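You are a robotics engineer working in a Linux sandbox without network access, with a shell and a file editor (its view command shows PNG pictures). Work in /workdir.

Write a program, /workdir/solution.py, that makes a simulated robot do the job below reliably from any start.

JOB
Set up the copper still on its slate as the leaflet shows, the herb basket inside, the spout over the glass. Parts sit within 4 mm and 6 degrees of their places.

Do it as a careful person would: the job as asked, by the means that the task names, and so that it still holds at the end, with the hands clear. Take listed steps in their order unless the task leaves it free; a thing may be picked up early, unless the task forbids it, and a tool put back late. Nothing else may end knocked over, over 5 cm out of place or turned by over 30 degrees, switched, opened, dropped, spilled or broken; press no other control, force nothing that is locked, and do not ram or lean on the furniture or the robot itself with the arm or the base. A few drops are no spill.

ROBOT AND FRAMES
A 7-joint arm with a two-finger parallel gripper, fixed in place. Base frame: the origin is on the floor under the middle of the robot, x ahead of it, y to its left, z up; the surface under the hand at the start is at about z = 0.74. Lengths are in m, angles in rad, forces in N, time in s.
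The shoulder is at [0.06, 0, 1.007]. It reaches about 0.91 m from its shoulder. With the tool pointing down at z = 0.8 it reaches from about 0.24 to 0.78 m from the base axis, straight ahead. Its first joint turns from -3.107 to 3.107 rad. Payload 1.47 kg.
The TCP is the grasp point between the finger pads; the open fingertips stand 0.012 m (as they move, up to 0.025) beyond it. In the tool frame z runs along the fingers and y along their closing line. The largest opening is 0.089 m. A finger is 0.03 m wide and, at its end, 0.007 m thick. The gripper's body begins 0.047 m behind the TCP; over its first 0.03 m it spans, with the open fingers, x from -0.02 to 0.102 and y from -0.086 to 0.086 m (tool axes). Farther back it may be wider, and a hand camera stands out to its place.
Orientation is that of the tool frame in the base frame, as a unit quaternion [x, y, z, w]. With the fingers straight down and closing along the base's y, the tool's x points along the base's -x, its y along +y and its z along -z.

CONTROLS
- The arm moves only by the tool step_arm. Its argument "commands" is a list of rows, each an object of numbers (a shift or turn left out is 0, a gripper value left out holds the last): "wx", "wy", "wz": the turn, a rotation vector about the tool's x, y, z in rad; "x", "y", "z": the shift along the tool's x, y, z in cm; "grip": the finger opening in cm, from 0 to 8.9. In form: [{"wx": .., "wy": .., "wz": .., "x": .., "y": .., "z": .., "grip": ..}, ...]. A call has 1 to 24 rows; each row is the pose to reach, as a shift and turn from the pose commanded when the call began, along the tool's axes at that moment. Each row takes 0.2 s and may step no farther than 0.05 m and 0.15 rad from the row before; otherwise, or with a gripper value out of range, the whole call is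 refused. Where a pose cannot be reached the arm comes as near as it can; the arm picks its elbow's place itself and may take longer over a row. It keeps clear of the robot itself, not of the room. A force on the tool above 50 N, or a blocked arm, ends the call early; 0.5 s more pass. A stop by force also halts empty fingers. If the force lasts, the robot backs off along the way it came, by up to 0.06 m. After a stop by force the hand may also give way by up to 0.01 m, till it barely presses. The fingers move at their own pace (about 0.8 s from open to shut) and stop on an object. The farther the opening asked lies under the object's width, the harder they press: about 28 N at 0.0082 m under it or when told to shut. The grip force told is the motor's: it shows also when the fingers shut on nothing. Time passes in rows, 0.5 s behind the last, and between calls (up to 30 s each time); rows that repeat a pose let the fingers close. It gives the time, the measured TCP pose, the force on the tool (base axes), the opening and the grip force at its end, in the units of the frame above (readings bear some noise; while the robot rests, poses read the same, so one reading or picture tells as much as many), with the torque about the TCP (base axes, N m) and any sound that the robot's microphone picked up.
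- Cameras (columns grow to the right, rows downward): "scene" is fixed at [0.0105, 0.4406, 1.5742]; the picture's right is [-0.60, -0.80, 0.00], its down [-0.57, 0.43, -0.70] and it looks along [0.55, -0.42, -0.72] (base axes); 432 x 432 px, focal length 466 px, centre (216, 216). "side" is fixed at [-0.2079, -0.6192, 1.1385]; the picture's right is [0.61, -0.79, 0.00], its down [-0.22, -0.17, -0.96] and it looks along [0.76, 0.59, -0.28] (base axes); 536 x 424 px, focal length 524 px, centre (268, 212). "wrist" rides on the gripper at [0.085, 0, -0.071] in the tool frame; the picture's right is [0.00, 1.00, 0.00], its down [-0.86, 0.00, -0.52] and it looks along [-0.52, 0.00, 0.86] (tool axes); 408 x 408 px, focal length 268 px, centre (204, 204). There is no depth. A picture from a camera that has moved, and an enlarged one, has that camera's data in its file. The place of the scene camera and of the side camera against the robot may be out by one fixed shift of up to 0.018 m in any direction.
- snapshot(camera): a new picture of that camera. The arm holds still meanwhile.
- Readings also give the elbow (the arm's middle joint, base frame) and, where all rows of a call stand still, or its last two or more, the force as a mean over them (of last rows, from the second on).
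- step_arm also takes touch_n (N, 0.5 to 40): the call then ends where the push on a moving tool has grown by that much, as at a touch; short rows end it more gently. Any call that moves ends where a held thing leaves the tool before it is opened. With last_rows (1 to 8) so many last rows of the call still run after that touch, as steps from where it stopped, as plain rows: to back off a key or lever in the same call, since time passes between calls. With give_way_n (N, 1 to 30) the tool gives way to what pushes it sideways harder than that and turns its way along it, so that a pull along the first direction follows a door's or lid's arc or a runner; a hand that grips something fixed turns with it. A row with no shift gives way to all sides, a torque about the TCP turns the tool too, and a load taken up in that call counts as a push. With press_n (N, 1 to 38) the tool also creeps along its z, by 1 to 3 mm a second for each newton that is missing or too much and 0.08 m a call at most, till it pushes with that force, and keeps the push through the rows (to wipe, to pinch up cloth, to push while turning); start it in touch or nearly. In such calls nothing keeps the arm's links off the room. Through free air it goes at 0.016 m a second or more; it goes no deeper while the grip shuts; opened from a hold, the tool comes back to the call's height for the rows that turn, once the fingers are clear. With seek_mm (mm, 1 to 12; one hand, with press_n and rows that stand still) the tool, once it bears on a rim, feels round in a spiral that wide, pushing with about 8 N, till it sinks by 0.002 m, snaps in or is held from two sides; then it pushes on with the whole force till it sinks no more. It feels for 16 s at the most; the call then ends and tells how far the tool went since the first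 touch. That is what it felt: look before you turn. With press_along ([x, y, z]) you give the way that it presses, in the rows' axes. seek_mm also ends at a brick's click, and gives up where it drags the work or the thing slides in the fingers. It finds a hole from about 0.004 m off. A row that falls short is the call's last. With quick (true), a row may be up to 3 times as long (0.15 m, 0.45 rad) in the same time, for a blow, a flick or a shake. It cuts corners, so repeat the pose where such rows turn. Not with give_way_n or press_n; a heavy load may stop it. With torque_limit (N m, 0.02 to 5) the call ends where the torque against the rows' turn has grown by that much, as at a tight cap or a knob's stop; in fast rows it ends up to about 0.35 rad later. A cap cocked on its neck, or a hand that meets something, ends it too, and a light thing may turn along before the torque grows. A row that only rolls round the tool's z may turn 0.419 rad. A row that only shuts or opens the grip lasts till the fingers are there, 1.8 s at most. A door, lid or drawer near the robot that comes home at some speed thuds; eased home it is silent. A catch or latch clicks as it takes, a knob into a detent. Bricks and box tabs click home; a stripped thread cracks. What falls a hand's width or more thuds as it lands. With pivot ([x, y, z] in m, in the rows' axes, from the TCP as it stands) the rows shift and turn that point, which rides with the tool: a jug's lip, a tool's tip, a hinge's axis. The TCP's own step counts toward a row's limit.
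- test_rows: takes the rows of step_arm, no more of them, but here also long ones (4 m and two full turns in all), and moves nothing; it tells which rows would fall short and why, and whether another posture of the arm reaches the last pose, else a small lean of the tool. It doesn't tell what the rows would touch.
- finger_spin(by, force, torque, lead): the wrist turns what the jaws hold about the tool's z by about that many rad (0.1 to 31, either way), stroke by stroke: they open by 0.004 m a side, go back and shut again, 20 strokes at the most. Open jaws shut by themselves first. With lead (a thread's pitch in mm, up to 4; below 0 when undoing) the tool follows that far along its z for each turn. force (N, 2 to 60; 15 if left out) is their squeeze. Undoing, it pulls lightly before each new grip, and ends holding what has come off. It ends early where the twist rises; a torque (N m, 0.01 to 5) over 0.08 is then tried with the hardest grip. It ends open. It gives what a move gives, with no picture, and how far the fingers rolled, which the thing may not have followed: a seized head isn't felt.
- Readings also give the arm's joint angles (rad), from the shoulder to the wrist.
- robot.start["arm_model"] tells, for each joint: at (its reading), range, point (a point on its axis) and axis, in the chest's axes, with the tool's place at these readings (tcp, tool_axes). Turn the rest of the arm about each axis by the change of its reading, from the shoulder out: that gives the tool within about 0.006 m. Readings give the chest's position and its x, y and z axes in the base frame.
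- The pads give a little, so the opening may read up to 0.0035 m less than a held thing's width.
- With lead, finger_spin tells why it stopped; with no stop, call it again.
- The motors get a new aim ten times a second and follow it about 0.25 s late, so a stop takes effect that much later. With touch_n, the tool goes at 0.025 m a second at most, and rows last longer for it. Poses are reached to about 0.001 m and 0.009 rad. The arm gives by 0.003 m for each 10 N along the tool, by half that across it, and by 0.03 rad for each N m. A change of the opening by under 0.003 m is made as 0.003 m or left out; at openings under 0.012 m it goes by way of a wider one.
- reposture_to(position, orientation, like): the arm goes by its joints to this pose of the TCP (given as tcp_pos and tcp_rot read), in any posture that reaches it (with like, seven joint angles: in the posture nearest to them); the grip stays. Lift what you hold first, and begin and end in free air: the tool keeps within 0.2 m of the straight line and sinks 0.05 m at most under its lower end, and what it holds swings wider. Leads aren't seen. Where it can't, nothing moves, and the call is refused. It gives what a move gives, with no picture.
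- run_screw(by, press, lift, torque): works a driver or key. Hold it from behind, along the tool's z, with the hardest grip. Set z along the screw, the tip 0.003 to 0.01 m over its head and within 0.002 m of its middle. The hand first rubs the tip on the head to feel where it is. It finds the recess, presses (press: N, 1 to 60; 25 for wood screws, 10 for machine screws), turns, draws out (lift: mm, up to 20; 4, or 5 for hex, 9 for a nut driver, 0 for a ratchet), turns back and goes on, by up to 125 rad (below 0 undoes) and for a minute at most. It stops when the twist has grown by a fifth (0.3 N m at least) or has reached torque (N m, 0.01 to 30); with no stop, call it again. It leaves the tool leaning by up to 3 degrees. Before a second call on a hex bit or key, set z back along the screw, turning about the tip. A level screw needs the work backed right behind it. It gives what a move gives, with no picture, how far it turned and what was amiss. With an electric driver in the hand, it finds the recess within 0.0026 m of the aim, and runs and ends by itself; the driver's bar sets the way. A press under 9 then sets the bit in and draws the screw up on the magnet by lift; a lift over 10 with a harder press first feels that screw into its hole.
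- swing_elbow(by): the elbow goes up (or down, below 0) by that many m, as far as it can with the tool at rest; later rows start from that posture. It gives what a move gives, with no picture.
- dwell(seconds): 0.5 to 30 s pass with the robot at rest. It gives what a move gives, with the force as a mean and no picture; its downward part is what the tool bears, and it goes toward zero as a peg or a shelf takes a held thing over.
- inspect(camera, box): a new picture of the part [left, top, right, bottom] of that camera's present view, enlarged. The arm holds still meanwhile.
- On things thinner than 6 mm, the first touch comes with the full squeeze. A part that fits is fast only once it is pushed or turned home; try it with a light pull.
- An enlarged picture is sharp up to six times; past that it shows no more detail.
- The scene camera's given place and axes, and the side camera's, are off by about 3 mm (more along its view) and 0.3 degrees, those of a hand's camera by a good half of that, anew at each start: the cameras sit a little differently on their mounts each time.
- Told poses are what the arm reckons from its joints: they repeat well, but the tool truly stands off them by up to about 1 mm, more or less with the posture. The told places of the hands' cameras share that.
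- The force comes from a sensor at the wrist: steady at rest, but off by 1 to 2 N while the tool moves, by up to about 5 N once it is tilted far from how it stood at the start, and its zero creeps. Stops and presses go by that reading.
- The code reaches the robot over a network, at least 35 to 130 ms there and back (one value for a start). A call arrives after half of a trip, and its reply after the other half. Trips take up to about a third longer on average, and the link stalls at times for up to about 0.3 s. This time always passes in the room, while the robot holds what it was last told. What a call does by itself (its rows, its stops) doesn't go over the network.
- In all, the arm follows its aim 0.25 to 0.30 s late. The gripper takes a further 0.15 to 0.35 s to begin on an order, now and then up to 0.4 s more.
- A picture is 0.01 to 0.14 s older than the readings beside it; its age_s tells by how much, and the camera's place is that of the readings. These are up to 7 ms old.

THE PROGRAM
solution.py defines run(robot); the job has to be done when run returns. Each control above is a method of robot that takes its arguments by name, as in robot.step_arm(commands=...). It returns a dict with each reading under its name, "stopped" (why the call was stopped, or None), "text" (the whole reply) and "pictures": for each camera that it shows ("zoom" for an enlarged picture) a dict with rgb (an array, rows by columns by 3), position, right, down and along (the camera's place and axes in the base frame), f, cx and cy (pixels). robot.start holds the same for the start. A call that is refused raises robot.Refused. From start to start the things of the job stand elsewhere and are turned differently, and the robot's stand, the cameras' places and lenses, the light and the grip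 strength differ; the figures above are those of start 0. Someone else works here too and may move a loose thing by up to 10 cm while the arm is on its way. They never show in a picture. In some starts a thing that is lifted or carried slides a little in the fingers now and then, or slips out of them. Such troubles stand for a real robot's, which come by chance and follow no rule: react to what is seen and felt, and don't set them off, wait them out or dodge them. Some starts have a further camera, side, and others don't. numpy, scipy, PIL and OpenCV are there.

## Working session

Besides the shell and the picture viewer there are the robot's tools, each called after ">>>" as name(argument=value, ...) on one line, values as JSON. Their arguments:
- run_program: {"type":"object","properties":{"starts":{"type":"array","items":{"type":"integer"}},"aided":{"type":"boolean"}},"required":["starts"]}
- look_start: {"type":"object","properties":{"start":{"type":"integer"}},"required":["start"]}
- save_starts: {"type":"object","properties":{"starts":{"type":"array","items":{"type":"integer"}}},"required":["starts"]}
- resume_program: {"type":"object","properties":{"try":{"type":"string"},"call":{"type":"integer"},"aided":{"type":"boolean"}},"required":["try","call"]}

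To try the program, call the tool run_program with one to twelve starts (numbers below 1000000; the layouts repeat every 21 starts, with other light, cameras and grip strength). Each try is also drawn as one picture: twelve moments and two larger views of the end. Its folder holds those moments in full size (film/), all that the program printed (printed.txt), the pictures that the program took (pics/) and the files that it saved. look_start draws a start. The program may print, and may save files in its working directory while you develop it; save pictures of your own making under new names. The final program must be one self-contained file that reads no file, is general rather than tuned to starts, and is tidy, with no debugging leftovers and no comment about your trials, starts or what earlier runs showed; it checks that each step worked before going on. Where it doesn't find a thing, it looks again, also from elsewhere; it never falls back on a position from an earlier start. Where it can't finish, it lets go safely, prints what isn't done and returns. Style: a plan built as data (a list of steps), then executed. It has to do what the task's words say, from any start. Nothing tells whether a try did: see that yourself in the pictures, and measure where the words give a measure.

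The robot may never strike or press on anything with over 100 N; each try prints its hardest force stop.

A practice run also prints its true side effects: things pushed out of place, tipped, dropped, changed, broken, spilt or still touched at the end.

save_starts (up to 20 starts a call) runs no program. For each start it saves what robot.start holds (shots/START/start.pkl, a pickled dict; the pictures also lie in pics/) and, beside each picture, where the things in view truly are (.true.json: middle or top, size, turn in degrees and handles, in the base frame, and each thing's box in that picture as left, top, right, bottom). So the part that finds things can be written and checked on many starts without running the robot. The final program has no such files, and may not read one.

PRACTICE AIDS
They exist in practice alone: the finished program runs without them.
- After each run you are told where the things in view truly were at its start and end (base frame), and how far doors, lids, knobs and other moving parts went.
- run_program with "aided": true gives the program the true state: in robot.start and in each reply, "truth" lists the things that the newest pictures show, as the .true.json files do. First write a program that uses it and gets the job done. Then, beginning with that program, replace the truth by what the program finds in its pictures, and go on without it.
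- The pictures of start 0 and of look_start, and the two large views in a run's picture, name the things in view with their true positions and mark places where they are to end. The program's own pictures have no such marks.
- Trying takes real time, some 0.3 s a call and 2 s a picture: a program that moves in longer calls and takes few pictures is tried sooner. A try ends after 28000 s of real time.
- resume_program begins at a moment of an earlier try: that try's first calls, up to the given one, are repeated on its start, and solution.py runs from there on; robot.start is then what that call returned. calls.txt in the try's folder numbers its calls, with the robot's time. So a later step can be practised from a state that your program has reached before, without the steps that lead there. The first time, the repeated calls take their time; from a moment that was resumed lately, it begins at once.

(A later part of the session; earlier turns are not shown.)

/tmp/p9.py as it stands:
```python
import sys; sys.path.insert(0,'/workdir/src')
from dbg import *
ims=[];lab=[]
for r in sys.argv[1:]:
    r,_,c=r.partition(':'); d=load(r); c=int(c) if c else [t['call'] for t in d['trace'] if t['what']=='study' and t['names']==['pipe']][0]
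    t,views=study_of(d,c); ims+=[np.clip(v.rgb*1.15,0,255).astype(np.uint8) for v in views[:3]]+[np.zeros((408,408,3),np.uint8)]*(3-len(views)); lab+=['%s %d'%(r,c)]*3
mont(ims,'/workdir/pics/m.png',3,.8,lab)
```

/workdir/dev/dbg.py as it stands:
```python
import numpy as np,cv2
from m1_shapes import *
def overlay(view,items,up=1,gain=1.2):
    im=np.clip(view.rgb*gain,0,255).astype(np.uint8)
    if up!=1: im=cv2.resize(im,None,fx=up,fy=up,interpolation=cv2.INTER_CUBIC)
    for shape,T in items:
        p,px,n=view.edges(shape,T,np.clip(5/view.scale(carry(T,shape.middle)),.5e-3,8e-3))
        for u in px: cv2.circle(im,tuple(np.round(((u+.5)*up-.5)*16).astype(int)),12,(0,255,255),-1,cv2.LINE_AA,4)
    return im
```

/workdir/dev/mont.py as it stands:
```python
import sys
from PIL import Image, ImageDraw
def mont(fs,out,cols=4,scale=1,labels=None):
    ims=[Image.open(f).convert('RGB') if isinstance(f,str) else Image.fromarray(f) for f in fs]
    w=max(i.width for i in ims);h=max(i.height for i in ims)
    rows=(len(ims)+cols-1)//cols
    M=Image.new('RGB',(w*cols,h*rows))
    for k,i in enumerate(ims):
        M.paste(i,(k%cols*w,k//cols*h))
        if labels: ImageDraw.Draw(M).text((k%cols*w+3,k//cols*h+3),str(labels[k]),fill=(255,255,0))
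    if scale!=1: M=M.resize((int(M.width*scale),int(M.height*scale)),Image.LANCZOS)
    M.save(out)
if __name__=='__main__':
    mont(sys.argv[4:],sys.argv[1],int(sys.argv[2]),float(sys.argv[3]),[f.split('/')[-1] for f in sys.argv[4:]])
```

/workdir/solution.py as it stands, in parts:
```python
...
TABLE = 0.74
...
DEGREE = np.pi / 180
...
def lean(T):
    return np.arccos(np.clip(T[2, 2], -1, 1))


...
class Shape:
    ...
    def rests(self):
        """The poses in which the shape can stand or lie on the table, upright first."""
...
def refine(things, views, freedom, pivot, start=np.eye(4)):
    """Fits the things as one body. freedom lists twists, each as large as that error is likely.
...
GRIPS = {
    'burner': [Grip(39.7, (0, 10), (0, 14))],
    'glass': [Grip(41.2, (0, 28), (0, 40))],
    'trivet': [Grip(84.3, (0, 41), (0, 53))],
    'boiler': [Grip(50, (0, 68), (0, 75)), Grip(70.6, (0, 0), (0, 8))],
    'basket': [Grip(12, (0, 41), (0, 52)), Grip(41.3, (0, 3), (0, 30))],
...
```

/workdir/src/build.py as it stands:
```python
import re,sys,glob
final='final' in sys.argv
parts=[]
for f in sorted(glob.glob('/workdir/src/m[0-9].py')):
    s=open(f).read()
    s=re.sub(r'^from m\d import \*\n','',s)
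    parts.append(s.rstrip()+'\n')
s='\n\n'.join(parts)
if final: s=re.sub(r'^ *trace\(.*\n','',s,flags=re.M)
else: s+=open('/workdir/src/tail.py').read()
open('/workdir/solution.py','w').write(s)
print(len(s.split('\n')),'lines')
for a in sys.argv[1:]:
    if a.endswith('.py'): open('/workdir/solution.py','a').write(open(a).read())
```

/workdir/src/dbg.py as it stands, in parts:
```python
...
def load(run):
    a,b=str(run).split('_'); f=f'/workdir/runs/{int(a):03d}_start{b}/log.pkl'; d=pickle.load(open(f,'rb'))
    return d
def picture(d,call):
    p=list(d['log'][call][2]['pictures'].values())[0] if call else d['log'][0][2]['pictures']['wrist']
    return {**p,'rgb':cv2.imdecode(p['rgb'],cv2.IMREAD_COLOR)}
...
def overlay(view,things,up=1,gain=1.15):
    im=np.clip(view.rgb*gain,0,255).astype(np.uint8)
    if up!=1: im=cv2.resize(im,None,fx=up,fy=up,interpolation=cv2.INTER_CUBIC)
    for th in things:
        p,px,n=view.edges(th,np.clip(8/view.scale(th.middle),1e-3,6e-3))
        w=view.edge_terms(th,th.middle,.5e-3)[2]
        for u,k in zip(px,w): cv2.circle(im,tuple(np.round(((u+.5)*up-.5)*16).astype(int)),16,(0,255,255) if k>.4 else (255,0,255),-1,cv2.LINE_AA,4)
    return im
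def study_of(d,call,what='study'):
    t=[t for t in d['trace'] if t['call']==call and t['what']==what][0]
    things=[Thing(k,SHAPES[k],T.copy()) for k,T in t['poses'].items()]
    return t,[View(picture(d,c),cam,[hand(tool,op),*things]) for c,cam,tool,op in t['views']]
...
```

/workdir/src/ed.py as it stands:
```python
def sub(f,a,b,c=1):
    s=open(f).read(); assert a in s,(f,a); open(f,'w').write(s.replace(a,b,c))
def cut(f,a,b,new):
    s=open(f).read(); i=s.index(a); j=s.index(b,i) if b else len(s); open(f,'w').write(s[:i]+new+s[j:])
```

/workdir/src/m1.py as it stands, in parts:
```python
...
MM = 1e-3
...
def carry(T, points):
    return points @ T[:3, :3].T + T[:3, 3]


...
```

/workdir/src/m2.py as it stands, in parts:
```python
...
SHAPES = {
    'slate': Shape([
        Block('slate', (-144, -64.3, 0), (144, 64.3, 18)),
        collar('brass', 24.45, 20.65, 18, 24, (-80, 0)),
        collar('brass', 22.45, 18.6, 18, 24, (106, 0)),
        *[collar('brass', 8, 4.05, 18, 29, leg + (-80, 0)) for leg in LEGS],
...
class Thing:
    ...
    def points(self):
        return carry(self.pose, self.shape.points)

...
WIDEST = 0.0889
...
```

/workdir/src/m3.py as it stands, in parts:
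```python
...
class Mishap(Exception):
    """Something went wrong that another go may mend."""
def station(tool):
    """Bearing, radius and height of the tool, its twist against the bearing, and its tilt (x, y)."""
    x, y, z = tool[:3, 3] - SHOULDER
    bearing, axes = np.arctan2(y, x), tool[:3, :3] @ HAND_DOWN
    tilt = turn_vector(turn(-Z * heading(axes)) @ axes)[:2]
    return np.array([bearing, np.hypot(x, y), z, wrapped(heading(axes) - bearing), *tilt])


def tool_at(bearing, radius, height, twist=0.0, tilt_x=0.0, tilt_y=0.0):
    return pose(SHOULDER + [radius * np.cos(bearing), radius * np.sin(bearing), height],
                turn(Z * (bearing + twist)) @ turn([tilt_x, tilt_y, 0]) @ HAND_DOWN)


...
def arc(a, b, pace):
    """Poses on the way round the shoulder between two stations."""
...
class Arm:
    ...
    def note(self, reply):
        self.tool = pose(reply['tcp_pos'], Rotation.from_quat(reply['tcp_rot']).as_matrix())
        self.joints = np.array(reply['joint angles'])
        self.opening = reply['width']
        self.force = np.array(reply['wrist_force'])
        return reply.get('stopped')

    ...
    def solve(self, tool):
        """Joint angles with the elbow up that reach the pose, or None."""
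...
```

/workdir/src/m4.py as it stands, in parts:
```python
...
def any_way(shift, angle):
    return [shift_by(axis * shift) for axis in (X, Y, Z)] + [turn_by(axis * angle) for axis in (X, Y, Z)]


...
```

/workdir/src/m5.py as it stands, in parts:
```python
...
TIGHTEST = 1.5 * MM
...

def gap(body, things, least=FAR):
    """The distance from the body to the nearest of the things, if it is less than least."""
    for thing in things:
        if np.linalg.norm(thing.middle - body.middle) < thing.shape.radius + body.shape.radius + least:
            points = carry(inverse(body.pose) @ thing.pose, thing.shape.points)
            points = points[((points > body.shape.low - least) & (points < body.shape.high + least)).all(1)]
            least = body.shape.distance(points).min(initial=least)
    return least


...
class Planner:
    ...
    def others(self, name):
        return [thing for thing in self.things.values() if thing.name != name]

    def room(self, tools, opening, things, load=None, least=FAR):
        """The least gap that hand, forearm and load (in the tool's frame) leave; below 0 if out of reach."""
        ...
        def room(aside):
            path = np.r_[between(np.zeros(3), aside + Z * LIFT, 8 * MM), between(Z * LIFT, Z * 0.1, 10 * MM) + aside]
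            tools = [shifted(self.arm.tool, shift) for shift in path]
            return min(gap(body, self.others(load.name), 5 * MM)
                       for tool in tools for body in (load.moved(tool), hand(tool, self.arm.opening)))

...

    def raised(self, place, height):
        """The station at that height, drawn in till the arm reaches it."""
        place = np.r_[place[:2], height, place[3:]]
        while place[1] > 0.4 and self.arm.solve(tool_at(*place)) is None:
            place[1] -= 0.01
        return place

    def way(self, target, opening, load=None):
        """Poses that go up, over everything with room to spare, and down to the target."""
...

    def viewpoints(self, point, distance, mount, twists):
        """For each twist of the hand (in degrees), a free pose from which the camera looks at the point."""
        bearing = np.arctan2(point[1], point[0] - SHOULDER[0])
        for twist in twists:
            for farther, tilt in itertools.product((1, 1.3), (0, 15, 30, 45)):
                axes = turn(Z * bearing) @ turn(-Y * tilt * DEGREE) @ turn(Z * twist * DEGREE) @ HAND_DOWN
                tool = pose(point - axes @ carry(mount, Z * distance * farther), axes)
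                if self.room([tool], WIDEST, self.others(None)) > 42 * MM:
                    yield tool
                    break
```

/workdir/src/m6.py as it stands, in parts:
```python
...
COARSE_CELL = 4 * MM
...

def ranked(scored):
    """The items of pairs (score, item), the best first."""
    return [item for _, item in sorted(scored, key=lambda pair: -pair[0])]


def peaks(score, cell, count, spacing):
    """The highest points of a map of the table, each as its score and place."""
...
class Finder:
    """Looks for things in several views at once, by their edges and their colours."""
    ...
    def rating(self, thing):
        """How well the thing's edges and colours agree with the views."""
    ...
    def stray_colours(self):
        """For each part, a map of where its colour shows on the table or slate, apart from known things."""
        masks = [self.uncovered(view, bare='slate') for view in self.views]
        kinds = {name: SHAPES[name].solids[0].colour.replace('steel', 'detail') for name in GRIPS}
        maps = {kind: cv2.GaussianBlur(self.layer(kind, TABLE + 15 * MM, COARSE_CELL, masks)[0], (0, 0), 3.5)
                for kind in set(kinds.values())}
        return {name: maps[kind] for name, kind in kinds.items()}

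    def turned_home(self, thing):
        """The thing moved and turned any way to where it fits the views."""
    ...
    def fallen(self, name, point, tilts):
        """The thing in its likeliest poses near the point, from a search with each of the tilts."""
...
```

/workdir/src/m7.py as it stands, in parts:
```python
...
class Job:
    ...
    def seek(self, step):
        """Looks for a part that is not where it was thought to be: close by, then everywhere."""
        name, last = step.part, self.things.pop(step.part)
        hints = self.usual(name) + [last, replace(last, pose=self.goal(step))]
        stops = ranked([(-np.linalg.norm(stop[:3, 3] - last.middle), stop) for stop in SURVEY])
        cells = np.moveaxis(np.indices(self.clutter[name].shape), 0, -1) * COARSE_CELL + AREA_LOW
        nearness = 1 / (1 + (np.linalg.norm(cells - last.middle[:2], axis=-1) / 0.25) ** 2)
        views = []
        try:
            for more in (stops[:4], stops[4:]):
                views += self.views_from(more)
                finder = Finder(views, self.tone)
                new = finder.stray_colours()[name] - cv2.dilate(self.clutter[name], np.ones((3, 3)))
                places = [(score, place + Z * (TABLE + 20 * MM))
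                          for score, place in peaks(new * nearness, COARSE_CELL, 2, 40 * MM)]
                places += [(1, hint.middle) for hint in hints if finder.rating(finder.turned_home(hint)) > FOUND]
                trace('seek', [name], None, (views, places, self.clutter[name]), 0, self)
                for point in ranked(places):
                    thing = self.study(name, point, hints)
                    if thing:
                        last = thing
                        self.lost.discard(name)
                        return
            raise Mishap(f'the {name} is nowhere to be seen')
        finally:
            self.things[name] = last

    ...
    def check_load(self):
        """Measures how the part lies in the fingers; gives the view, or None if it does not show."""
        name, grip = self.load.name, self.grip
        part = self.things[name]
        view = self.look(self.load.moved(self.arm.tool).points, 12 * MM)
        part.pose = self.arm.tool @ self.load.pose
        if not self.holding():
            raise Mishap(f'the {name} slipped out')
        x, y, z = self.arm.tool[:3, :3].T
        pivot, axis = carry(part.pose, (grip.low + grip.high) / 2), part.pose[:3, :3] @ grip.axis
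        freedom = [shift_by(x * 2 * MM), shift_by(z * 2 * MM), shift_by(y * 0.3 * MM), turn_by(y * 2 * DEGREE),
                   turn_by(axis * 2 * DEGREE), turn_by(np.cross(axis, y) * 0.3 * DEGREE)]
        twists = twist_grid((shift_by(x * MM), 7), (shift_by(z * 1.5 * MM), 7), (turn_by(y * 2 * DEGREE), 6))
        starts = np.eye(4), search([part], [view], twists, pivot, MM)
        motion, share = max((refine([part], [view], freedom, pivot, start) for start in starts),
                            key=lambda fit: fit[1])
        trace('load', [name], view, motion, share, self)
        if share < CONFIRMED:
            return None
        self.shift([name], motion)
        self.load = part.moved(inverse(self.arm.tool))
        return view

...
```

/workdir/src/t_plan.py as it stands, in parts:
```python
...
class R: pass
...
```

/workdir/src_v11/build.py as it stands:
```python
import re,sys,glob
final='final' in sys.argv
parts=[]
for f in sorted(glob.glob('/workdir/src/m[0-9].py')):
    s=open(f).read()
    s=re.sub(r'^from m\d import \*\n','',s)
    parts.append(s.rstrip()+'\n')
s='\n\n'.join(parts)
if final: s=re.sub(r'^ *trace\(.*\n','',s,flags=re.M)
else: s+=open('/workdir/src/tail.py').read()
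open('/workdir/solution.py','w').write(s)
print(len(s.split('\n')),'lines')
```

```bash
cd /workdir/src && python build.py && python /tmp/p9.py 15_14:419 15_15:390 15_16:512 && python brief.py 15 | grep -E "==|pipe" | head -60
```

```text
1755 lines
== 015_start14
395 MISHAP pipe 0.00 DROPPED at 35 deg, 2 mm tcp [ 657.1 -343.3 913.8] w 0.0 true [0.685, -0.275, 0.756] 110
419 find pipe 0.03 err [34.36 13.29 8.9 ] yaw 74.9 tilt 167/110
419 find pipe 0.03 err [ 15.38 -3.27 -16.61] yaw -20.4 tilt 49/110
426 MISHAP pipe 0.00 there is no free way tcp [ 711.2 -311.3 901.3] w 88.9 true [0.685, -0.275, 0.756] 110
449 find pipe 0.02 err [36.03 21.66 15.35] yaw 77.6 tilt 153/110
449 find pipe 0.02 err [20.34 2.72 -6.61] yaw -25.6 tilt 58/110
498 MISHAP pipe 0.00 there is no free way tcp [ 706.9 -318.7 900.4] w 88.9 true [0.685, -0.275, 0.756] 110
528 MISHAP pipe 0.00 there is no free way tcp [ 707.8 -319.5 900.7] w 88.9 true [0.685, -0.275, 0.756] 110
558 MISHAP pipe 0.00 there is no free way tcp [ 707.1 -319.6 901.2] w 88.9 true [0.685, -0.275, 0.756] 110
632 MISHAP pipe 0.00 the pipe is nowhere to be seen tcp [ 703.1 -276.9 895.3] w 88.9 true [0.685, -0.275, 0.756] 110
== 015_start15
366 MISHAP pipe 0.00 DROPPED at 39 deg, 7 mm tcp [ 734.9 -215.8 922.1] w 0.0 true [0.764, -0.243, 0.757] 112
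390 find pipe 0.06 err [36.42 9.99 2.83] yaw -90.2 tilt 169/112
390 find pipe 0.07 err [-13.07 -6.24 -2.03] yaw 27.9 tilt 75/112
390 MISHAP pipe 0.00 there is no free way tcp [ 735.6 -143.9 885.8] w 88.8 true [0.764, -0.243, 0.757] 112
414 find pipe 0.05 err [35.1 54.98 15.16] yaw 16.1 tilt 170/112
414 find pipe 0.06 err [-5.63 15.08 17.1 ] yaw -33.3 tilt 124/112
414 MISHAP pipe 0.00 there is no free way tcp [ 735.5 -143.1 885.4] w 88.8 true [0.764, -0.243, 0.757] 112
438 MISHAP pipe 0.00 there is no free way tcp [ 731.5 -144. 885.4] w 88.8 true [0.764, -0.243, 0.757] 112
462 MISHAP pipe 0.00 there is no free way tcp [ 735.3 -144.6 885.9] w 88.8 true [0.764, -0.243, 0.757] 112
== 015_start16
488 MISHAP pipe 0.00 DROPPED at 37 deg, 19 mm tcp [ 658. -149.5 934.5] w 0.0 true [0.648, -0.076, 0.753] 104
512 find pipe 0.07 err [-18.09 8.44 11.68] yaw -130.7 tilt 165/104
512 find pipe 0.09 err [-17.1 4.87 7.01] yaw -80.7 tilt 147/104
525 find pipe 0.20 err [-1.43 0.06 -4.81] yaw 3.5 tilt 99/104
525 find pipe 0.21 err [ 1.28 -0.97 -5.62] yaw 0.5 tilt 103/104
525 MISHAP pipe 0.00 there is no way to take the pipe tcp [594.8 -79.1 891.5] w 88.4 true [0.648, -0.076, 0.753] 104
526 MISHAP pipe 0.00 there is no way to take the pipe tcp [594.8 -79.1 891.5] w 88.4 true [0.648, -0.076, 0.753] 104
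527 MISHAP pipe 0.00 there is no way to take the pipe tcp [594.7 -79. 891.5] w 88.4 true [0.648, -0.076, 0.753] 104
528 MISHAP pipe 0.00 there is no way to take the pipe tcp [594.8 -79.1 891.5] w 88.4 true [0.648, -0.076, 0.753] 104
```

View /workdir/pics/m.png

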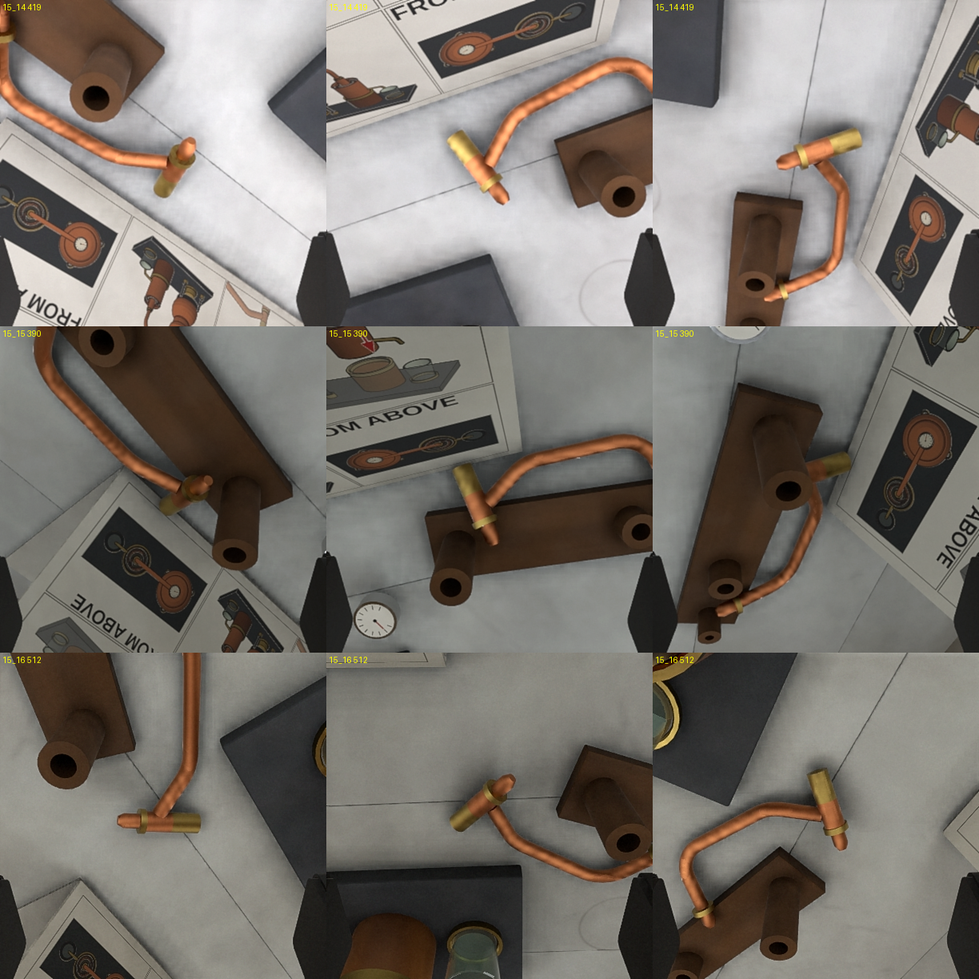

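```bash
cd /workdir/runs && for d in */; do f=$d/trace.txt; [ -f $f ] || continue; if grep -q DROPPED $f; then continue; fi; echo "$d $(grep MISHAP $f | grep -E 'slipped|not where|not between|missed' | awk '{print $1":"$3":"$7}' | head -8 | tr '\n' ' ')"; done; cat /workdir/src/t_stat.py | head -30
```

```text
010_start0/ 
010_start1/ 
010_start2/ 93:glass:is 
010_start3/ 
011_start2/ 
011_start4/ 246:dome:slipped 307:dome:is 
011_start5/ 279:pipe:slipped 
011_start6/ 49:burner:is 
011_start7/ 49:burner:is 
011_start8/ 
012_start10/ 
012_start2/ 49:burner:is 
012_start7/ 318:thermometer:is 
012_start9/ 
import sys,glob,re,collections,numpy as np
sh=collections.defaultdict(list)
for r in sys.argv[1:]:
  for f in sorted(glob.glob(f'/workdir/runs/{int(r):03d}_*/trace.txt')):
    for l in open(f):
        p=l.split()
        if len(p)<4 or p[1] not in('load','measure','lowered','find'): continue
        sh[p[1],p[2]].append(float(p[3]))
        if p[1]=='load':
            v=[np.array(x.split(),float) for x in re.findall(r'\[([^\]]*)\]',l)]
            if np.linalg.norm(v[0])>1.8 or np.linalg.norm(v[1])>1.5: print(f.split('/')[-2],l[:150].rstrip())
        if p[1]=='lowered' and abs(float(p[3]))>1.5: print(f.split('/')[-2],l[:150].rstrip())
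for k in sorted(sh): print('%-8s %-12s'%k,len(sh[k]),np.round(np.sort(sh[k])[:4],2),'med %.2f max %.2f'%(np.median(sh[k]),max(sh[k])))
```

```bash
cd /workdir/runs && ls; for d in 009* 010* 011* 012*; do f=$d/trace.txt; [ -f $f ] || continue; if grep -q DROPPED $f; then continue; fi; echo "== $d"; grep -E "MISHAP" $f | cut -c1-150 | head -5; done
```

```text
002_start0
003_start0
004_start0
005_start0
006_start0
007_start0
008_start0
009_start0
009_start1
009_start2
009_start3
010_start0
010_start1
010_start2
010_start3
011_start2
011_start4
011_start5
011_start6
011_start7
011_start8
012_start10
012_start2
012_start7
012_start9
013_start10
013_start11
014_start12
014_start13
015_start14
015_start15
015_start16
== 010_start0
== 010_start1
== 010_start2
 93 MISHAP    glass        0.00 the slate is not where it was tcp [549.8  44.5 840.8] w 40.8 {'name': 'collecting glass', 'centre': [0.55, 0.045, 0.81
== 010_start3
== 011_start2
184 MISHAP    basket       0.00 stopped in row 4: the held thing left the tool; the commanded pose is now the measured one tcp [381.3 420.2 909.7] w 0
201 MISHAP    basket       0.00 there is no way to take the basket tcp [ 398.2  123.6 1101.1] w 88.8 {'name': 'herb basket', 'centre': [0.441, 0.429, 
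218 MISHAP    basket       0.00 there is no way to take the basket tcp [ 601.9   95.2 1100.4] w 88.8 {'name': 'herb basket', 'centre': [0.441, 0.429, 
235 MISHAP    basket       0.00 there is no way to take the basket tcp [ 600.4  -95.9 1099.9] w 88.8 {'name': 'herb basket', 'centre': [0.441, 0.429, 
252 MISHAP    basket       0.00 there is no way to take the basket tcp [ 398.  -123.2 1101. ] w 88.8 {'name': 'herb basket', 'centre': [0.441, 0.429, 
== 011_start4
154 MISHAP    boiler       0.00 stopped in row 6: the held thing left the tool; the commanded pose is now the measured one tcp [641.6 299.  930.1] w 3
246 MISHAP    dome         0.00 the dome slipped out tcp [ 471.7 -204.5  846. ] w 7.6 {'name': 'onion dome', 'centre': [0.466, -0.213, 0.776], 'size':
279 MISHAP    dome         0.00 stopped in row 4: the held thing left the tool; the commanded pose is now the measured one tcp [ 464.4 -213.7  925.1] 
307 MISHAP    dome         0.00 the dome is not between the fingers tcp [ 482.  -197.   822.1] w 31.3 {'name': 'onion dome', 'centre': [0.426, -0.145,
== 011_start5
279 MISHAP    pipe         0.00 the pipe slipped out tcp [ 668.5 -108.1  872. ] w 0.0 {'name': 'swan neck pipe', 'centre': [0.669, -0.11, 0.803], 'siz
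== 011_start6
 49 MISHAP    burner       0.00 the burner is not where it was tcp [434.  311.5 846.7] w 52.1 {'name': 'spirit burner', 'centre': [0.373, 0.272, 0.759
 66 MISHAP    burner       0.00 there is no way to take the burner tcp [ 397.4  123.4 1101.4] w 88.8 {'name': 'spirit burner', 'centre': [0.373, 0.272
 83 MISHAP    burner       0.00 there is no way to take the burner tcp [ 536.5  275.1 1100.1] w 88.8 {'name': 'spirit burner', 'centre': [0.373, 0.272
== 011_start7
 49 MISHAP    burner       0.00 the burner is not where it was tcp [740.4 203.1 846.6] w 52.1 {'name': 'spirit burner', 'centre': [0.666, 0.24, 0.759]
== 011_start8
== 012_start10
== 012_start2
 49 MISHAP    burner       0.00 the burner is not where it was tcp [404.1 170.7 845.6] w 52.0 true [0.404, 0.11, 0.759] 0
 89 MISHAP    burner       0.00 stopped in row 6: the held thing left the tool; the commanded pose is now the measured one tcp [445.6 138.5 840.7] w 2
126 MISHAP    burner       0.00 stopped in row 4: the held thing left the tool; the commanded pose is now the measured one tcp [396.8 120.2 801. ] w 2
== 012_start7
318 MISHAP    thermometer  0.00 the thermometer is not between the fingers tcp [ 480.9 -113.2  856.4] w 41.6 true [0.478, -0.12, 0.75] 57
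== 012_start9
```

```bash
cd /workdir/src && grep -E "^(39|4[0-2]|4[5-9])[0-9] " ../runs/015_start14/trace.txt | cut -c1-170; cat t_plan.py | head -50
```

```text
395 MISHAP    pipe         0.00 DROPPED at 35 deg, 2 mm tcp [ 657.1 -343.3  913.8] w 0.0 true [0.685, -0.275, 0.756] 110
409 seek      pipe         0.00 true [ 685. -275.  756.] 110 0.23 [ 684. -220.] 0.21 [ 708. -312.]
419 study     pipe         0.00 true [ 685. -275.  756.] 110 [ 684. -220.  760.]
419 find      pipe         0.03 all [0.02 0.03 0.02 0.01 0.03 0.02 0.01 0.01] leans [86, 153, 148, 174, 167, 78, 52, 94] err [34.36 13.29  8.9 ] yaw 74.9 tilt 167/110
419 find      pipe         0.03 all [0.03 0.01 0.02 0.02 0.01 0.01 0.01 0.03] leans [49, 71, 81, 158, 168, 152, 178, 151] err [ 15.38  -3.27 -16.61] yaw -20.4 tilt 49/110
426 MISHAP    pipe         0.00 there is no free way tcp [ 711.2 -311.3  901.3] w 88.9 true [0.685, -0.275, 0.756] 110
459 study     pipe         0.00 true [ 685. -275.  756.] 110 [ 708. -316.  760.]
459 find      pipe         0.05 all [0.03 0.01 0.03 0.05 0.05 0.05 0.02 0.04] leans [168, 154, 111, 114, 124, 119, 162, 171] err [  4.98 -15.66  -2.84] yaw 163.3 tilt 114
459 find      pipe         0.07 all [0.04 0.07 0.01 0.02 0.06 0.03 0.05 0.02] leans [85, 94, 154, 164, 116, 40, 117, 163] err [  8.73  -1.92 -22.79] yaw -0.0 tilt 94/110
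478 seek      pipe         0.00 true [ 685. -275.  756.] 110 0.25 [ 684. -220.] 0.23 [ 704. -320.]
482 unwind    slate        0.00 [-2.83 -1.21  1.68  1.22  1.2   1.59  1.53]
491 study     pipe         0.00 true [ 685. -275.  756.] 110 [ 684. -220.  760.]
491 find      pipe         0.03 all [0.02 0.03 0.02 0.01 0.01 0.01 0.02 0.01] leans [85, 156, 172, 168, 159, 84, 69, 93] err [36.01 23.   12.62] yaw 96.9 tilt 156/110
491 find      pipe         0.03 all [0.03 0.01 0.01 0.02 0.02 0.02 0.01 0.01] leans [73, 81, 109, 158, 97, 146, 177, 141] err [ 22.04   3.34 -14.91] yaw -32.2 tilt 73/110
498 MISHAP    pipe         0.00 there is no free way tcp [ 706.9 -318.7  900.4] w 88.9 true [0.685, -0.275, 0.756] 110
import sys,pickle,time,glob,json; sys.path.insert(0,'/workdir')
import solution as S; from solution import *
class R: pass
def setup(s):
    r=R(); r.start=pickle.load(open(f'../shots/{s}/start.pkl','rb')); job=Job(r)
    seen={}
    for f in glob.glob(f'../shots/{s}/pics/*.true.json'):
        for t in json.load(open(f))['things']: seen[t['name']]=t
    job.things.update({k:Thing(k,SHAPES[k],S._true_pose(k,seen[v])) for k,v in S._NAMES.items() if v in seen})
    if 'slate' not in job.things: return None
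    job.things.setdefault('holder',Thing('holder',SHAPES['holder'],shifted(job.things['pipe'].pose,-Z*.016)))
    job.things.setdefault('leaflet',Thing('leaflet',SHAPES['leaflet'],upright((job.things['slate'].pose[0,3]+.295,job.things['slate'].pose[1,3],TABLE),-np.pi/2)))
    return job
D=[DEGREE,1,1,DEGREE,DEGREE,DEGREE]
def show(job,step):
    t=time.time(); p=job.things[step.part]
    try: grip,grasp=job.choose(step)
    except Mishap as e: print('%-12s %3.0f NONE'%(step.part,lean(p.pose)/DEGREE),p.middle,'%.1fs'%(time.time()-t)); return None
    job.grip=grip; job.load=p.moved(inverse(p.pose@grasp)); dest,goal=next((d,g) for d in job.destinations(step) for g in [job.planner.goal(job.load,grip,grasp,d,slack=MM)[0]] if g is not None); job.load=None
    print('%-12s %3.0f->%3.0f w%2.0f %s'%(step.part,lean(p.pose)/DEGREE,lean(goal)/DEGREE,grip.width/MM,'seat' if dest.step is step else 'hold' if dest.step else 'park'),station(p.pose@grasp)/D,station(goal@grasp)/D,'%.1f %.1f  %.1fs'%(job.planner.station_room(p,grip,p.pose@grasp,LIFT)/MM,job.planner.station_room(p,grip,goal@grasp,LIFT)/MM,time.time()-t),flush=True)
    return goal
if __name__=='__main__':
  for s in map(int,sys.argv[1:]):
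    job=setup(s)
    if not job: continue
    print('start',s)
    for step in PLAN: show(job,step); job.things[step.part].pose=job.goal(step)
```

```bash
cd /workdir/src && cat > /tmp/q1.py <<'E'
import sys; sys.path.insert(0,'/workdir/src')
from t_plan import *
import dbg
S.trace=lambda *a:None
def state(r,call,at):
    d=dbg.load(r); t=[t for t in d['trace'] if t['call']<=call][-1]
    R_=R(); R_.start=dict(d['log'][0][2]); R_.start['pictures']={'wrist':dbg.picture(d,0)}; job=Job(R_)
    job.things.update({k:Thing(k,SHAPES[k],T) for k,T in t['poses'].items()})
    job.arm.note([l[2] for l in d['log'][:at+1] if 'tcp_pos' in l[2]][-1]); return job
if __name__=='__main__':
  for r,c,at,pt in (('15_14',419,426,(.708,-.312,.76)),('15_15',390,390,None)):
    job=state(r,c,at); print(station(job.arm.tool)/D, job.arm.joints)
    if pt is None: pt=(.78,-.25,.76)
    for tgt in job.planner.viewpoints(np.array(pt),.24,job.mount,(-120,0,120)):
        print(' target',station(tgt)/D)
        try: job.planner.way(tgt,WIDEST)
        except Mishap:
            P=job.planner; s,e=station(job.arm.tool),station(tgt)
            for h in np.arange(max(s[2],e[2]),1.25,.045):
                up,over=P.raised(s,h),P.raised(e,h); print('   %.2f'%h,up[1].round(2),over[1].round(2),[round(P.room([T],WIDEST,P.others(None))*1000) for T in [tool_at(*up)]+arc(up,over,.04)][::3])
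E
python /tmp/q1.py
```

```text
[-25.55   0.72   0.9   -0.2   -0.02 -14.85] [-0.54  0.76  0.14  1.21 -0.12  0.92  0.07]
 target [ -28.53    0.7     0.9  -117.18    0.      0.  ]
 target [-25.65   0.72   0.9   -0.06   0.   -15.  ]
 target [-22.95   0.7    0.9  117.24   0.     0.  ]
[-12.02   0.69   0.89 116.94 -13.19   7.55] [-0.8   0.84  0.86  1.41 -0.78  0.95 -1.63]
 target [ -21.91    0.71    0.89 -117.24   12.99    7.5 ]
   0.89 0.69 0.71 [50, 50, 50, 50, -1000, -1000, -1000, -1000, -1000, 50, 50, 50, 50]
   0.93 0.69 0.71 [50, 50, 50, 50, -1000, -1000, -1000, -1000, -1000, -1000, 50, 50, 50]
   0.98 0.69 0.71 [50, 50, 50, -1000, -1000, -1000, -1000, -1000, -1000, -1000, 50, 50, 50]
   1.02 0.69 0.71 [50, 50, 50, -1000, -1000, -1000, -1000, -1000, -1000, -1000, -1000, 50, 50]
   1.07 0.69 0.71 [50, 50, -1000, -1000, -1000, -1000, -1000, -1000, -1000, -1000, -1000, -1000, 50]
   1.11 0.69 0.69 [50, -1000, -1000, -1000, -1000, -1000, -1000, -1000, -1000, -1000, -1000, -1000, 50]
   1.16 0.66 0.66 [50, -1000, -1000, -1000, -1000, -1000, -1000, -1000, -1000, -1000, -1000, -1000, 50]
   1.20 0.63 0.63 [50, -1000, -1000, -1000, -1000, -1000, -1000, -1000, -1000, -1000, -1000, -1000, 50]
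   1.25 0.58 0.59 [50, -1000, -1000, -1000, -1000, -1000, -1000, -1000, -1000, -1000, -1000, -1000, 50]
 target [-19.15   0.77   0.9   -0.    -0.   -15.  ]
 target [-16.39   0.71   0.89 117.24 -12.99   7.5 ]
```

```bash
cd /workdir/src && cat > /tmp/e1.py <<'E'
import sys; sys.path.insert(0,'/workdir/src')
from ed import *
cut('m5.py','    def raised(self','    def viewpoints','''    def raised(self, place, height, radius):
        """The station at that height, drawn in to that radius and till the arm reaches it."""
        place = np.r_[place[0], min(place[1], radius), height, place[3:]]
        while place[1] > 0.4 and self.arm.solve(tool_at(*place)) is None:
            place[1] -= 0.01
        return place

    def way(self, target, opening, load=None):
        """Poses that go up, over everything with room to spare, and down to the target."""
        room = functools.partial(self.room, opening=opening, things=self.others(load and load.name), load=load)
        pace, spare = (25 * MM, 20 * MM) if load else (40 * MM, 40 * MM)
        start, end = station(self.arm.tool), station(target)
        at_ends = min(TIGHTEST, room([self.arm.tool, target]) - MM)
        tight = []
        for radius, height in itertools.product((1.0, 0.55), np.arange(max(start[2], end[2]), 1.25, 0.015)):
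            up, over = self.raised(start, height, radius), self.raised(end, height, radius)
            rise, cross, sink = arc(start, up, pace), arc(up, over, pace), arc(over, end, pace)
            if room(rise[-1:] + cross) > spare:
                way, least = rise + rise[-1:] + cross + cross[-1:] + sink, room(rise + sink)
                if least > at_ends:
                    return way
                tight.append((least, way))
        if not tight:
            raise Mishap('there is no free way')
        return ranked(tight)[0]

''')
r='''def ranked(scored):
    """The items of pairs (score, item), the best first."""
    return [item for _, item in sorted(scored, key=lambda pair: -pair[0])]


'''
sub('m6.py',r,'')
sub('m5.py','def gap(body',r+'def gap(body')
E
python /tmp/e1.py && python build.py && python /tmp/q1.py; cat > /tmp/q2.py <<'E'
import sys; sys.path.insert(0,'/workdir/src')
from dbg import *
import glob
for f in sorted(glob.glob('/workdir/runs/01[2-5]*/log.pkl')):
    r=f.split('/')[-2]; r='%d_%s'%(int(r[:3]),r.split('start')[1]); d=load(r); done=set()
    for t in d['trace']:
        if t['what']!='seek': continue
        n=t['names'][0]; key=(n,tuple(t['truth']['centre']))
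        if key in done: continue
        done.add(key); t,views=study_of(d,t['call'],'seek')
        F=Finder(views,t['tone']); new=F.stray_colours()[n]-cv2.dilate(t['more'],np.ones((3,3)))
        c=np.array(t['truth']['centre'])[:2]; out=''
        for s in (0,SHAPES[n].radius/2.5/COARSE_CELL,SHAPES[n].radius/1.8/COARSE_CELL):
            m=cv2.GaussianBlur(np.maximum(new,0)**2,(0,0),s) if s else new
            ps=list(peaks(m,COARSE_CELL,2,max(.04,SHAPES[n].radius) if s else .04)); out+=' | %3.0f %3.0f r%.1f'%(*[np.linalg.norm(p[:2]-c)*1000 for _,p in ps],ps[0][0]/max(ps[1][0],1e-9))
        print(r,t['call'],'%-11s'%n,'%3s'%t['truth']['tilt'],out,flush=True)
E
python /tmp/q2.py
```

```text
1756 lines
[-25.55   0.72   0.9   -0.2   -0.02 -14.85] [-0.54  0.76  0.14  1.21 -0.12  0.92  0.07]
 target [ -28.53    0.7     0.9  -117.18    0.      0.  ]
 target [-25.65   0.72   0.9   -0.06   0.   -15.  ]
 target [-22.95   0.7    0.9  117.24   0.     0.  ]
[-12.02   0.69   0.89 116.94 -13.19   7.55] [-0.8   0.84  0.86  1.41 -0.78  0.95 -1.63]
 target [ -21.91    0.71    0.89 -117.24   12.99    7.5 ]
 target [-19.15   0.77   0.9   -0.    -0.   -15.  ]
 target [-16.39   0.71   0.89 117.24 -12.99   7.5 ]
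12_2 63 burner        0  |   2  46 r15.3 |   2  44 r27.2 |   2  44 r11.4
12_2 103 burner        0  |   1  45 r11.1 |   1  43 r22.1 |   1  43 r9.8
12_2 140 burner        0  |   1  44 r11.3 |   1  43 r22.0 |   1  43 r9.8
12_7 332 thermometer  57  |   2 258 r2.8 |   2 258 r7.4 |   2 258 r6.8
12_7 408 thermometer  57  |   5 349 r4.2 |   6 349 r19.2 |   6  49 r12.6
12_7 484 thermometer  57  |   4 350 r3.7 |   4 350 r15.1 |   4  46 r9.9
12_7 634 thermometer  57  |   6 333 r4.8 |   6  50 r23.2 |   6  50 r13.4
12_7 783 thermometer  57  |   4 347 r3.8 |   4 347 r14.7 |   4  46 r10.6
12_7 857 thermometer  57  |   5 351 r4.3 |   5  47 r18.7 |   5  47 r11.3
12_7 932 thermometer  57  |   5 349 r4.6 |   6  49 r22.1 |   6  49 r12.7
13_10 77 burner        0  |   1  45 r21.0 |   1  45 r34.5 |   1  45 r13.3
13_10 149 glass        85  |   1  50 r9.1 |   1  44 r12.4 |   1  44 r6.4
13_10 528 trivet       67  |  33  39 r1.0 |  20  50 r2.6 |  17  48 r2.2
13_10 617 boiler        0  |  23  26 r1.0 |   4  50 r3.2 |   4  50 r2.5
13_10 659 boiler        0  |  22  30 r1.2 |  10  42 r2.2 |   6  46 r2.2
13_10 731 basket        0  |  29  34 r1.5 |  25  31 r2.2 |  23  25 r2.2
13_10 806 dome        122  |   7  53 r2.1 |  12  45 r4.2 |  12  45 r2.9
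13_11 77 burner        0  |   0 354 r12.1 |   0  44 r29.3 |   0  44 r12.1
13_11 149 glass        85  |   1  50 r12.0 |   5  39 r12.1 |   5  39 r6.1
13_11 538 trivet       68  |  41  42 r1.1 |  34  23 r1.7 |  26  30 r1.5
13_11 630 boiler        0  |  24  22 r1.1 |   3  49 r2.9 |   3  49 r2.4
13_11 703 basket       84  |  22  22 r1.5 |  15  30 r2.9 |  11  34 r3.0
13_11 798 dome          0  |   4  41 r3.9 |   4  45 r5.2 |   4  45 r3.1
13_11 875 pot          78  |  28  74 r2.1 |  28  63 r3.5 |  28  61 r2.3
14_12 77 burner        0  |   3  43 r16.2 |   3  41 r23.8 |   3  41 r10.3
14_12 152 glass        85  |   7  38 r3.9 |   2  42 r8.5 |   2  42 r5.2
14_12 248 trivet       67  |  30  38 r1.3 |  25  51 r3.2 |  25  51 r2.4
14_12 340 boiler        0  | 618  28 r1.2 |   5 614 r1.2 |   5 614 r1.5
14_12 416 basket        0  |  25  27 r1.5 |  22  35 r2.1 |  16  39 r2.3
14_12 486 dome        122  |  16 306 r1.8 |  16 306 r3.8 |  16  62 r2.9
14_13 77 burner        0  |   2  50 r14.4 |   2  42 r24.6 |   2  42 r10.5
14_13 150 glass        85  |   5  39 r3.2 |   1  43 r6.9 |   1  43 r4.6
14_13 248 trivet      180  |  36  39 r1.0 |  18  43 r1.8 |   9  59 r2.2
14_13 292 trivet      180  |  39  38 r1.0 |  32  35 r1.1 |  23  34 r1.3
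14_13 338 trivet      180  |  36  41 r1.3 |  12  57 r2.8 |  11  67 r2.5
14_13 381 trivet      180  |  33  37 r1.2 |  20  41 r1.5 |   9  51 r1.8
14_13 428 trivet      180  |  31  38 r1.2 |   8  54 r2.6 |   5  61 r2.5
15_14 266 pot          90  |  18  38 r1.8 |  11  85 r7.3 |  11  85 r3.5
15_14 409 pipe        110  |  59  22 r1.3 |  37  56 r1.8 |  25  68 r2.0
15_15 102 glass         0  |   6  43 r6.0 |   6  42 r9.2 |   6  42 r5.3
15_15 303 pot           0  |  21 545 r1.0 | 541  21 r1.2 | 542  21 r1.3
15_15 380 pipe        112  | 544 668 r1.1 | 544 652 r1.9 | 544 647 r1.8
15_16 227 dome          0  |   3  41 r3.2 |   5  43 r5.0 |   5  43 r3.1
15_16 264 dome          0  |   2  42 r3.7 |   5  43 r4.5 |   5  43 r2.9
15_16 339 pot          90  |  18  41 r2.2 |  14  71 r7.9 |  14  71 r3.7
15_16 401 pot          90  |  16  45 r1.8 |  16  73 r7.4 |  16  87 r3.7
15_16 502 pipe        104  |  56  57 r1.5 |  45  57 r1.7 |  32  64 r1.8
```

```bash
cd /workdir/src && cat > /tmp/e2.py <<'E'
import sys; sys.path.insert(0,'/workdir/src')
from ed import *
sub('m7.py','''                places = [(score, place + Z * (TABLE + 20 * MM))
                          for score, place in peaks(new * nearness, COARSE_CELL, 2, 40 * MM)]
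''','''                new = cv2.GaussianBlur(np.maximum(new * nearness, 0) ** 2, (0, 0), last.shape.radius / 2 / COARSE_CELL)
                places = [(score, place + Z * (TABLE + 20 * MM))
                          for score, place in peaks(new, COARSE_CELL, 2, 1.5 * last.shape.radius)]
''')
sub('m7.py','''        motion, share = max((refine([part], [view], freedom, pivot, start) for start in starts),
                            key=lambda fit: fit[1])
''','''        unmoved, slid = (refine([part], [view], freedom, pivot, start) for start in starts)
        motion, share = slid if slid[1] > unmoved[1] + 0.05 else unmoved
''')
E
python /tmp/e2.py && python build.py && time python t_case.py 15_16 525; python - <<'E'
import sys; sys.path.insert(0,'/workdir')
from solution import *
for n in GRIPS: print(n,[round(lean(T)/DEGREE) for T in SHAPES[n].rests()], round(SHAPES[n].radius*1000))
E
```

```text
1757 lines
[ 0.65 -0.08  0.75] [-0.73  0.67 -0.15] {'slate': 11, 'holder': 0}
pipe          99 NONE [ 0.65 -0.08  0.75] 8.2s
0.01 {'all': 640, 'table': 0, 'fits': 0, 'ik': 0, 'room': 0}
0.014 {'all': 640, 'table': 0, 'fits': 0, 'ik': 0, 'room': 0}
burner [0, 136, 90, 180] 26
glass [0, 87, 180] 30
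trivet [0, 180, 68, 84, 106] 55
boiler [0, 118, 180, 45, 66] 51
basket [0, 84, 135, 180] 32
dome [0, 125, 76, 90, 180] 45
pot [0, 89, 118, 180] 74
pipe [0, 95, 95, 167, 17, 74, 92] 81
thermometer [0, 180, 57, 90] 21
real	0m26.315s
user	0m26.027s
sys	0m0.185s
```

```bash
cd /workdir/src && cat > /tmp/q3.py <<'E'
import sys; sys.path.insert(0,'/workdir/src')
from t_case import *
d=dbg.load('15_16'); t,views=dbg.study_of(d,525); n='pipe'
f=Finder(views,t['tone']); gs=[f.turned_home(g) for g in f.fallen(n,t['point'],SHAPES[n].rests())]
for g in gs: print('%.2f'%f.rating(g),round(lean(g.pose)/DEGREE),g.middle*1000,'low %.1f'%((g.points[:,2].min()-TABLE)*1000), '%.2f'%refine([g],views,any_way(MM,DEGREE),g.middle)[1])
g=max(gs,key=f.rating)
print(carry(g.pose,np.array([[0,0,37],[0,0,93],[45,0,78],[75,0,72],[120,0,0]])*MM)*1000)
from mont import mont
mont([dbg.overlay(v,[g]) for v in views],'/workdir/pics/m.png',3,1,['']*3)
E
python /tmp/q3.py
```

```text
0.20 99 [646.57 -75.94 748.19] low -8.5 0.45
0.07 94 [640.85 -89.53 743.2 ] low -15.1 0.30
0.07 90 [640.45 -90.36 743.41] low -12.2 0.29
0.09 87 [645.16 -78.12 739.04] low -20.2 0.31
0.09 87 [644.57 -76.4  740.38] low -17.3 0.32
0.04 17 [ 654.05 -150.85  771.02] low -2.6 0.31
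0.02 4 [ 633.37 -130.59  805.69] low 23.4 0.24
0.05 7 [ 653.99 -156.42  765.85] low -12.9 0.32
[[ 694.23  -38.3   746.71]
 [ 653.34   -1.    738.14]
 [ 633.75  -43.97  742.64]
 [ 617.77  -69.95  745.02]
 [ 639.8  -150.87  758.24]]
```

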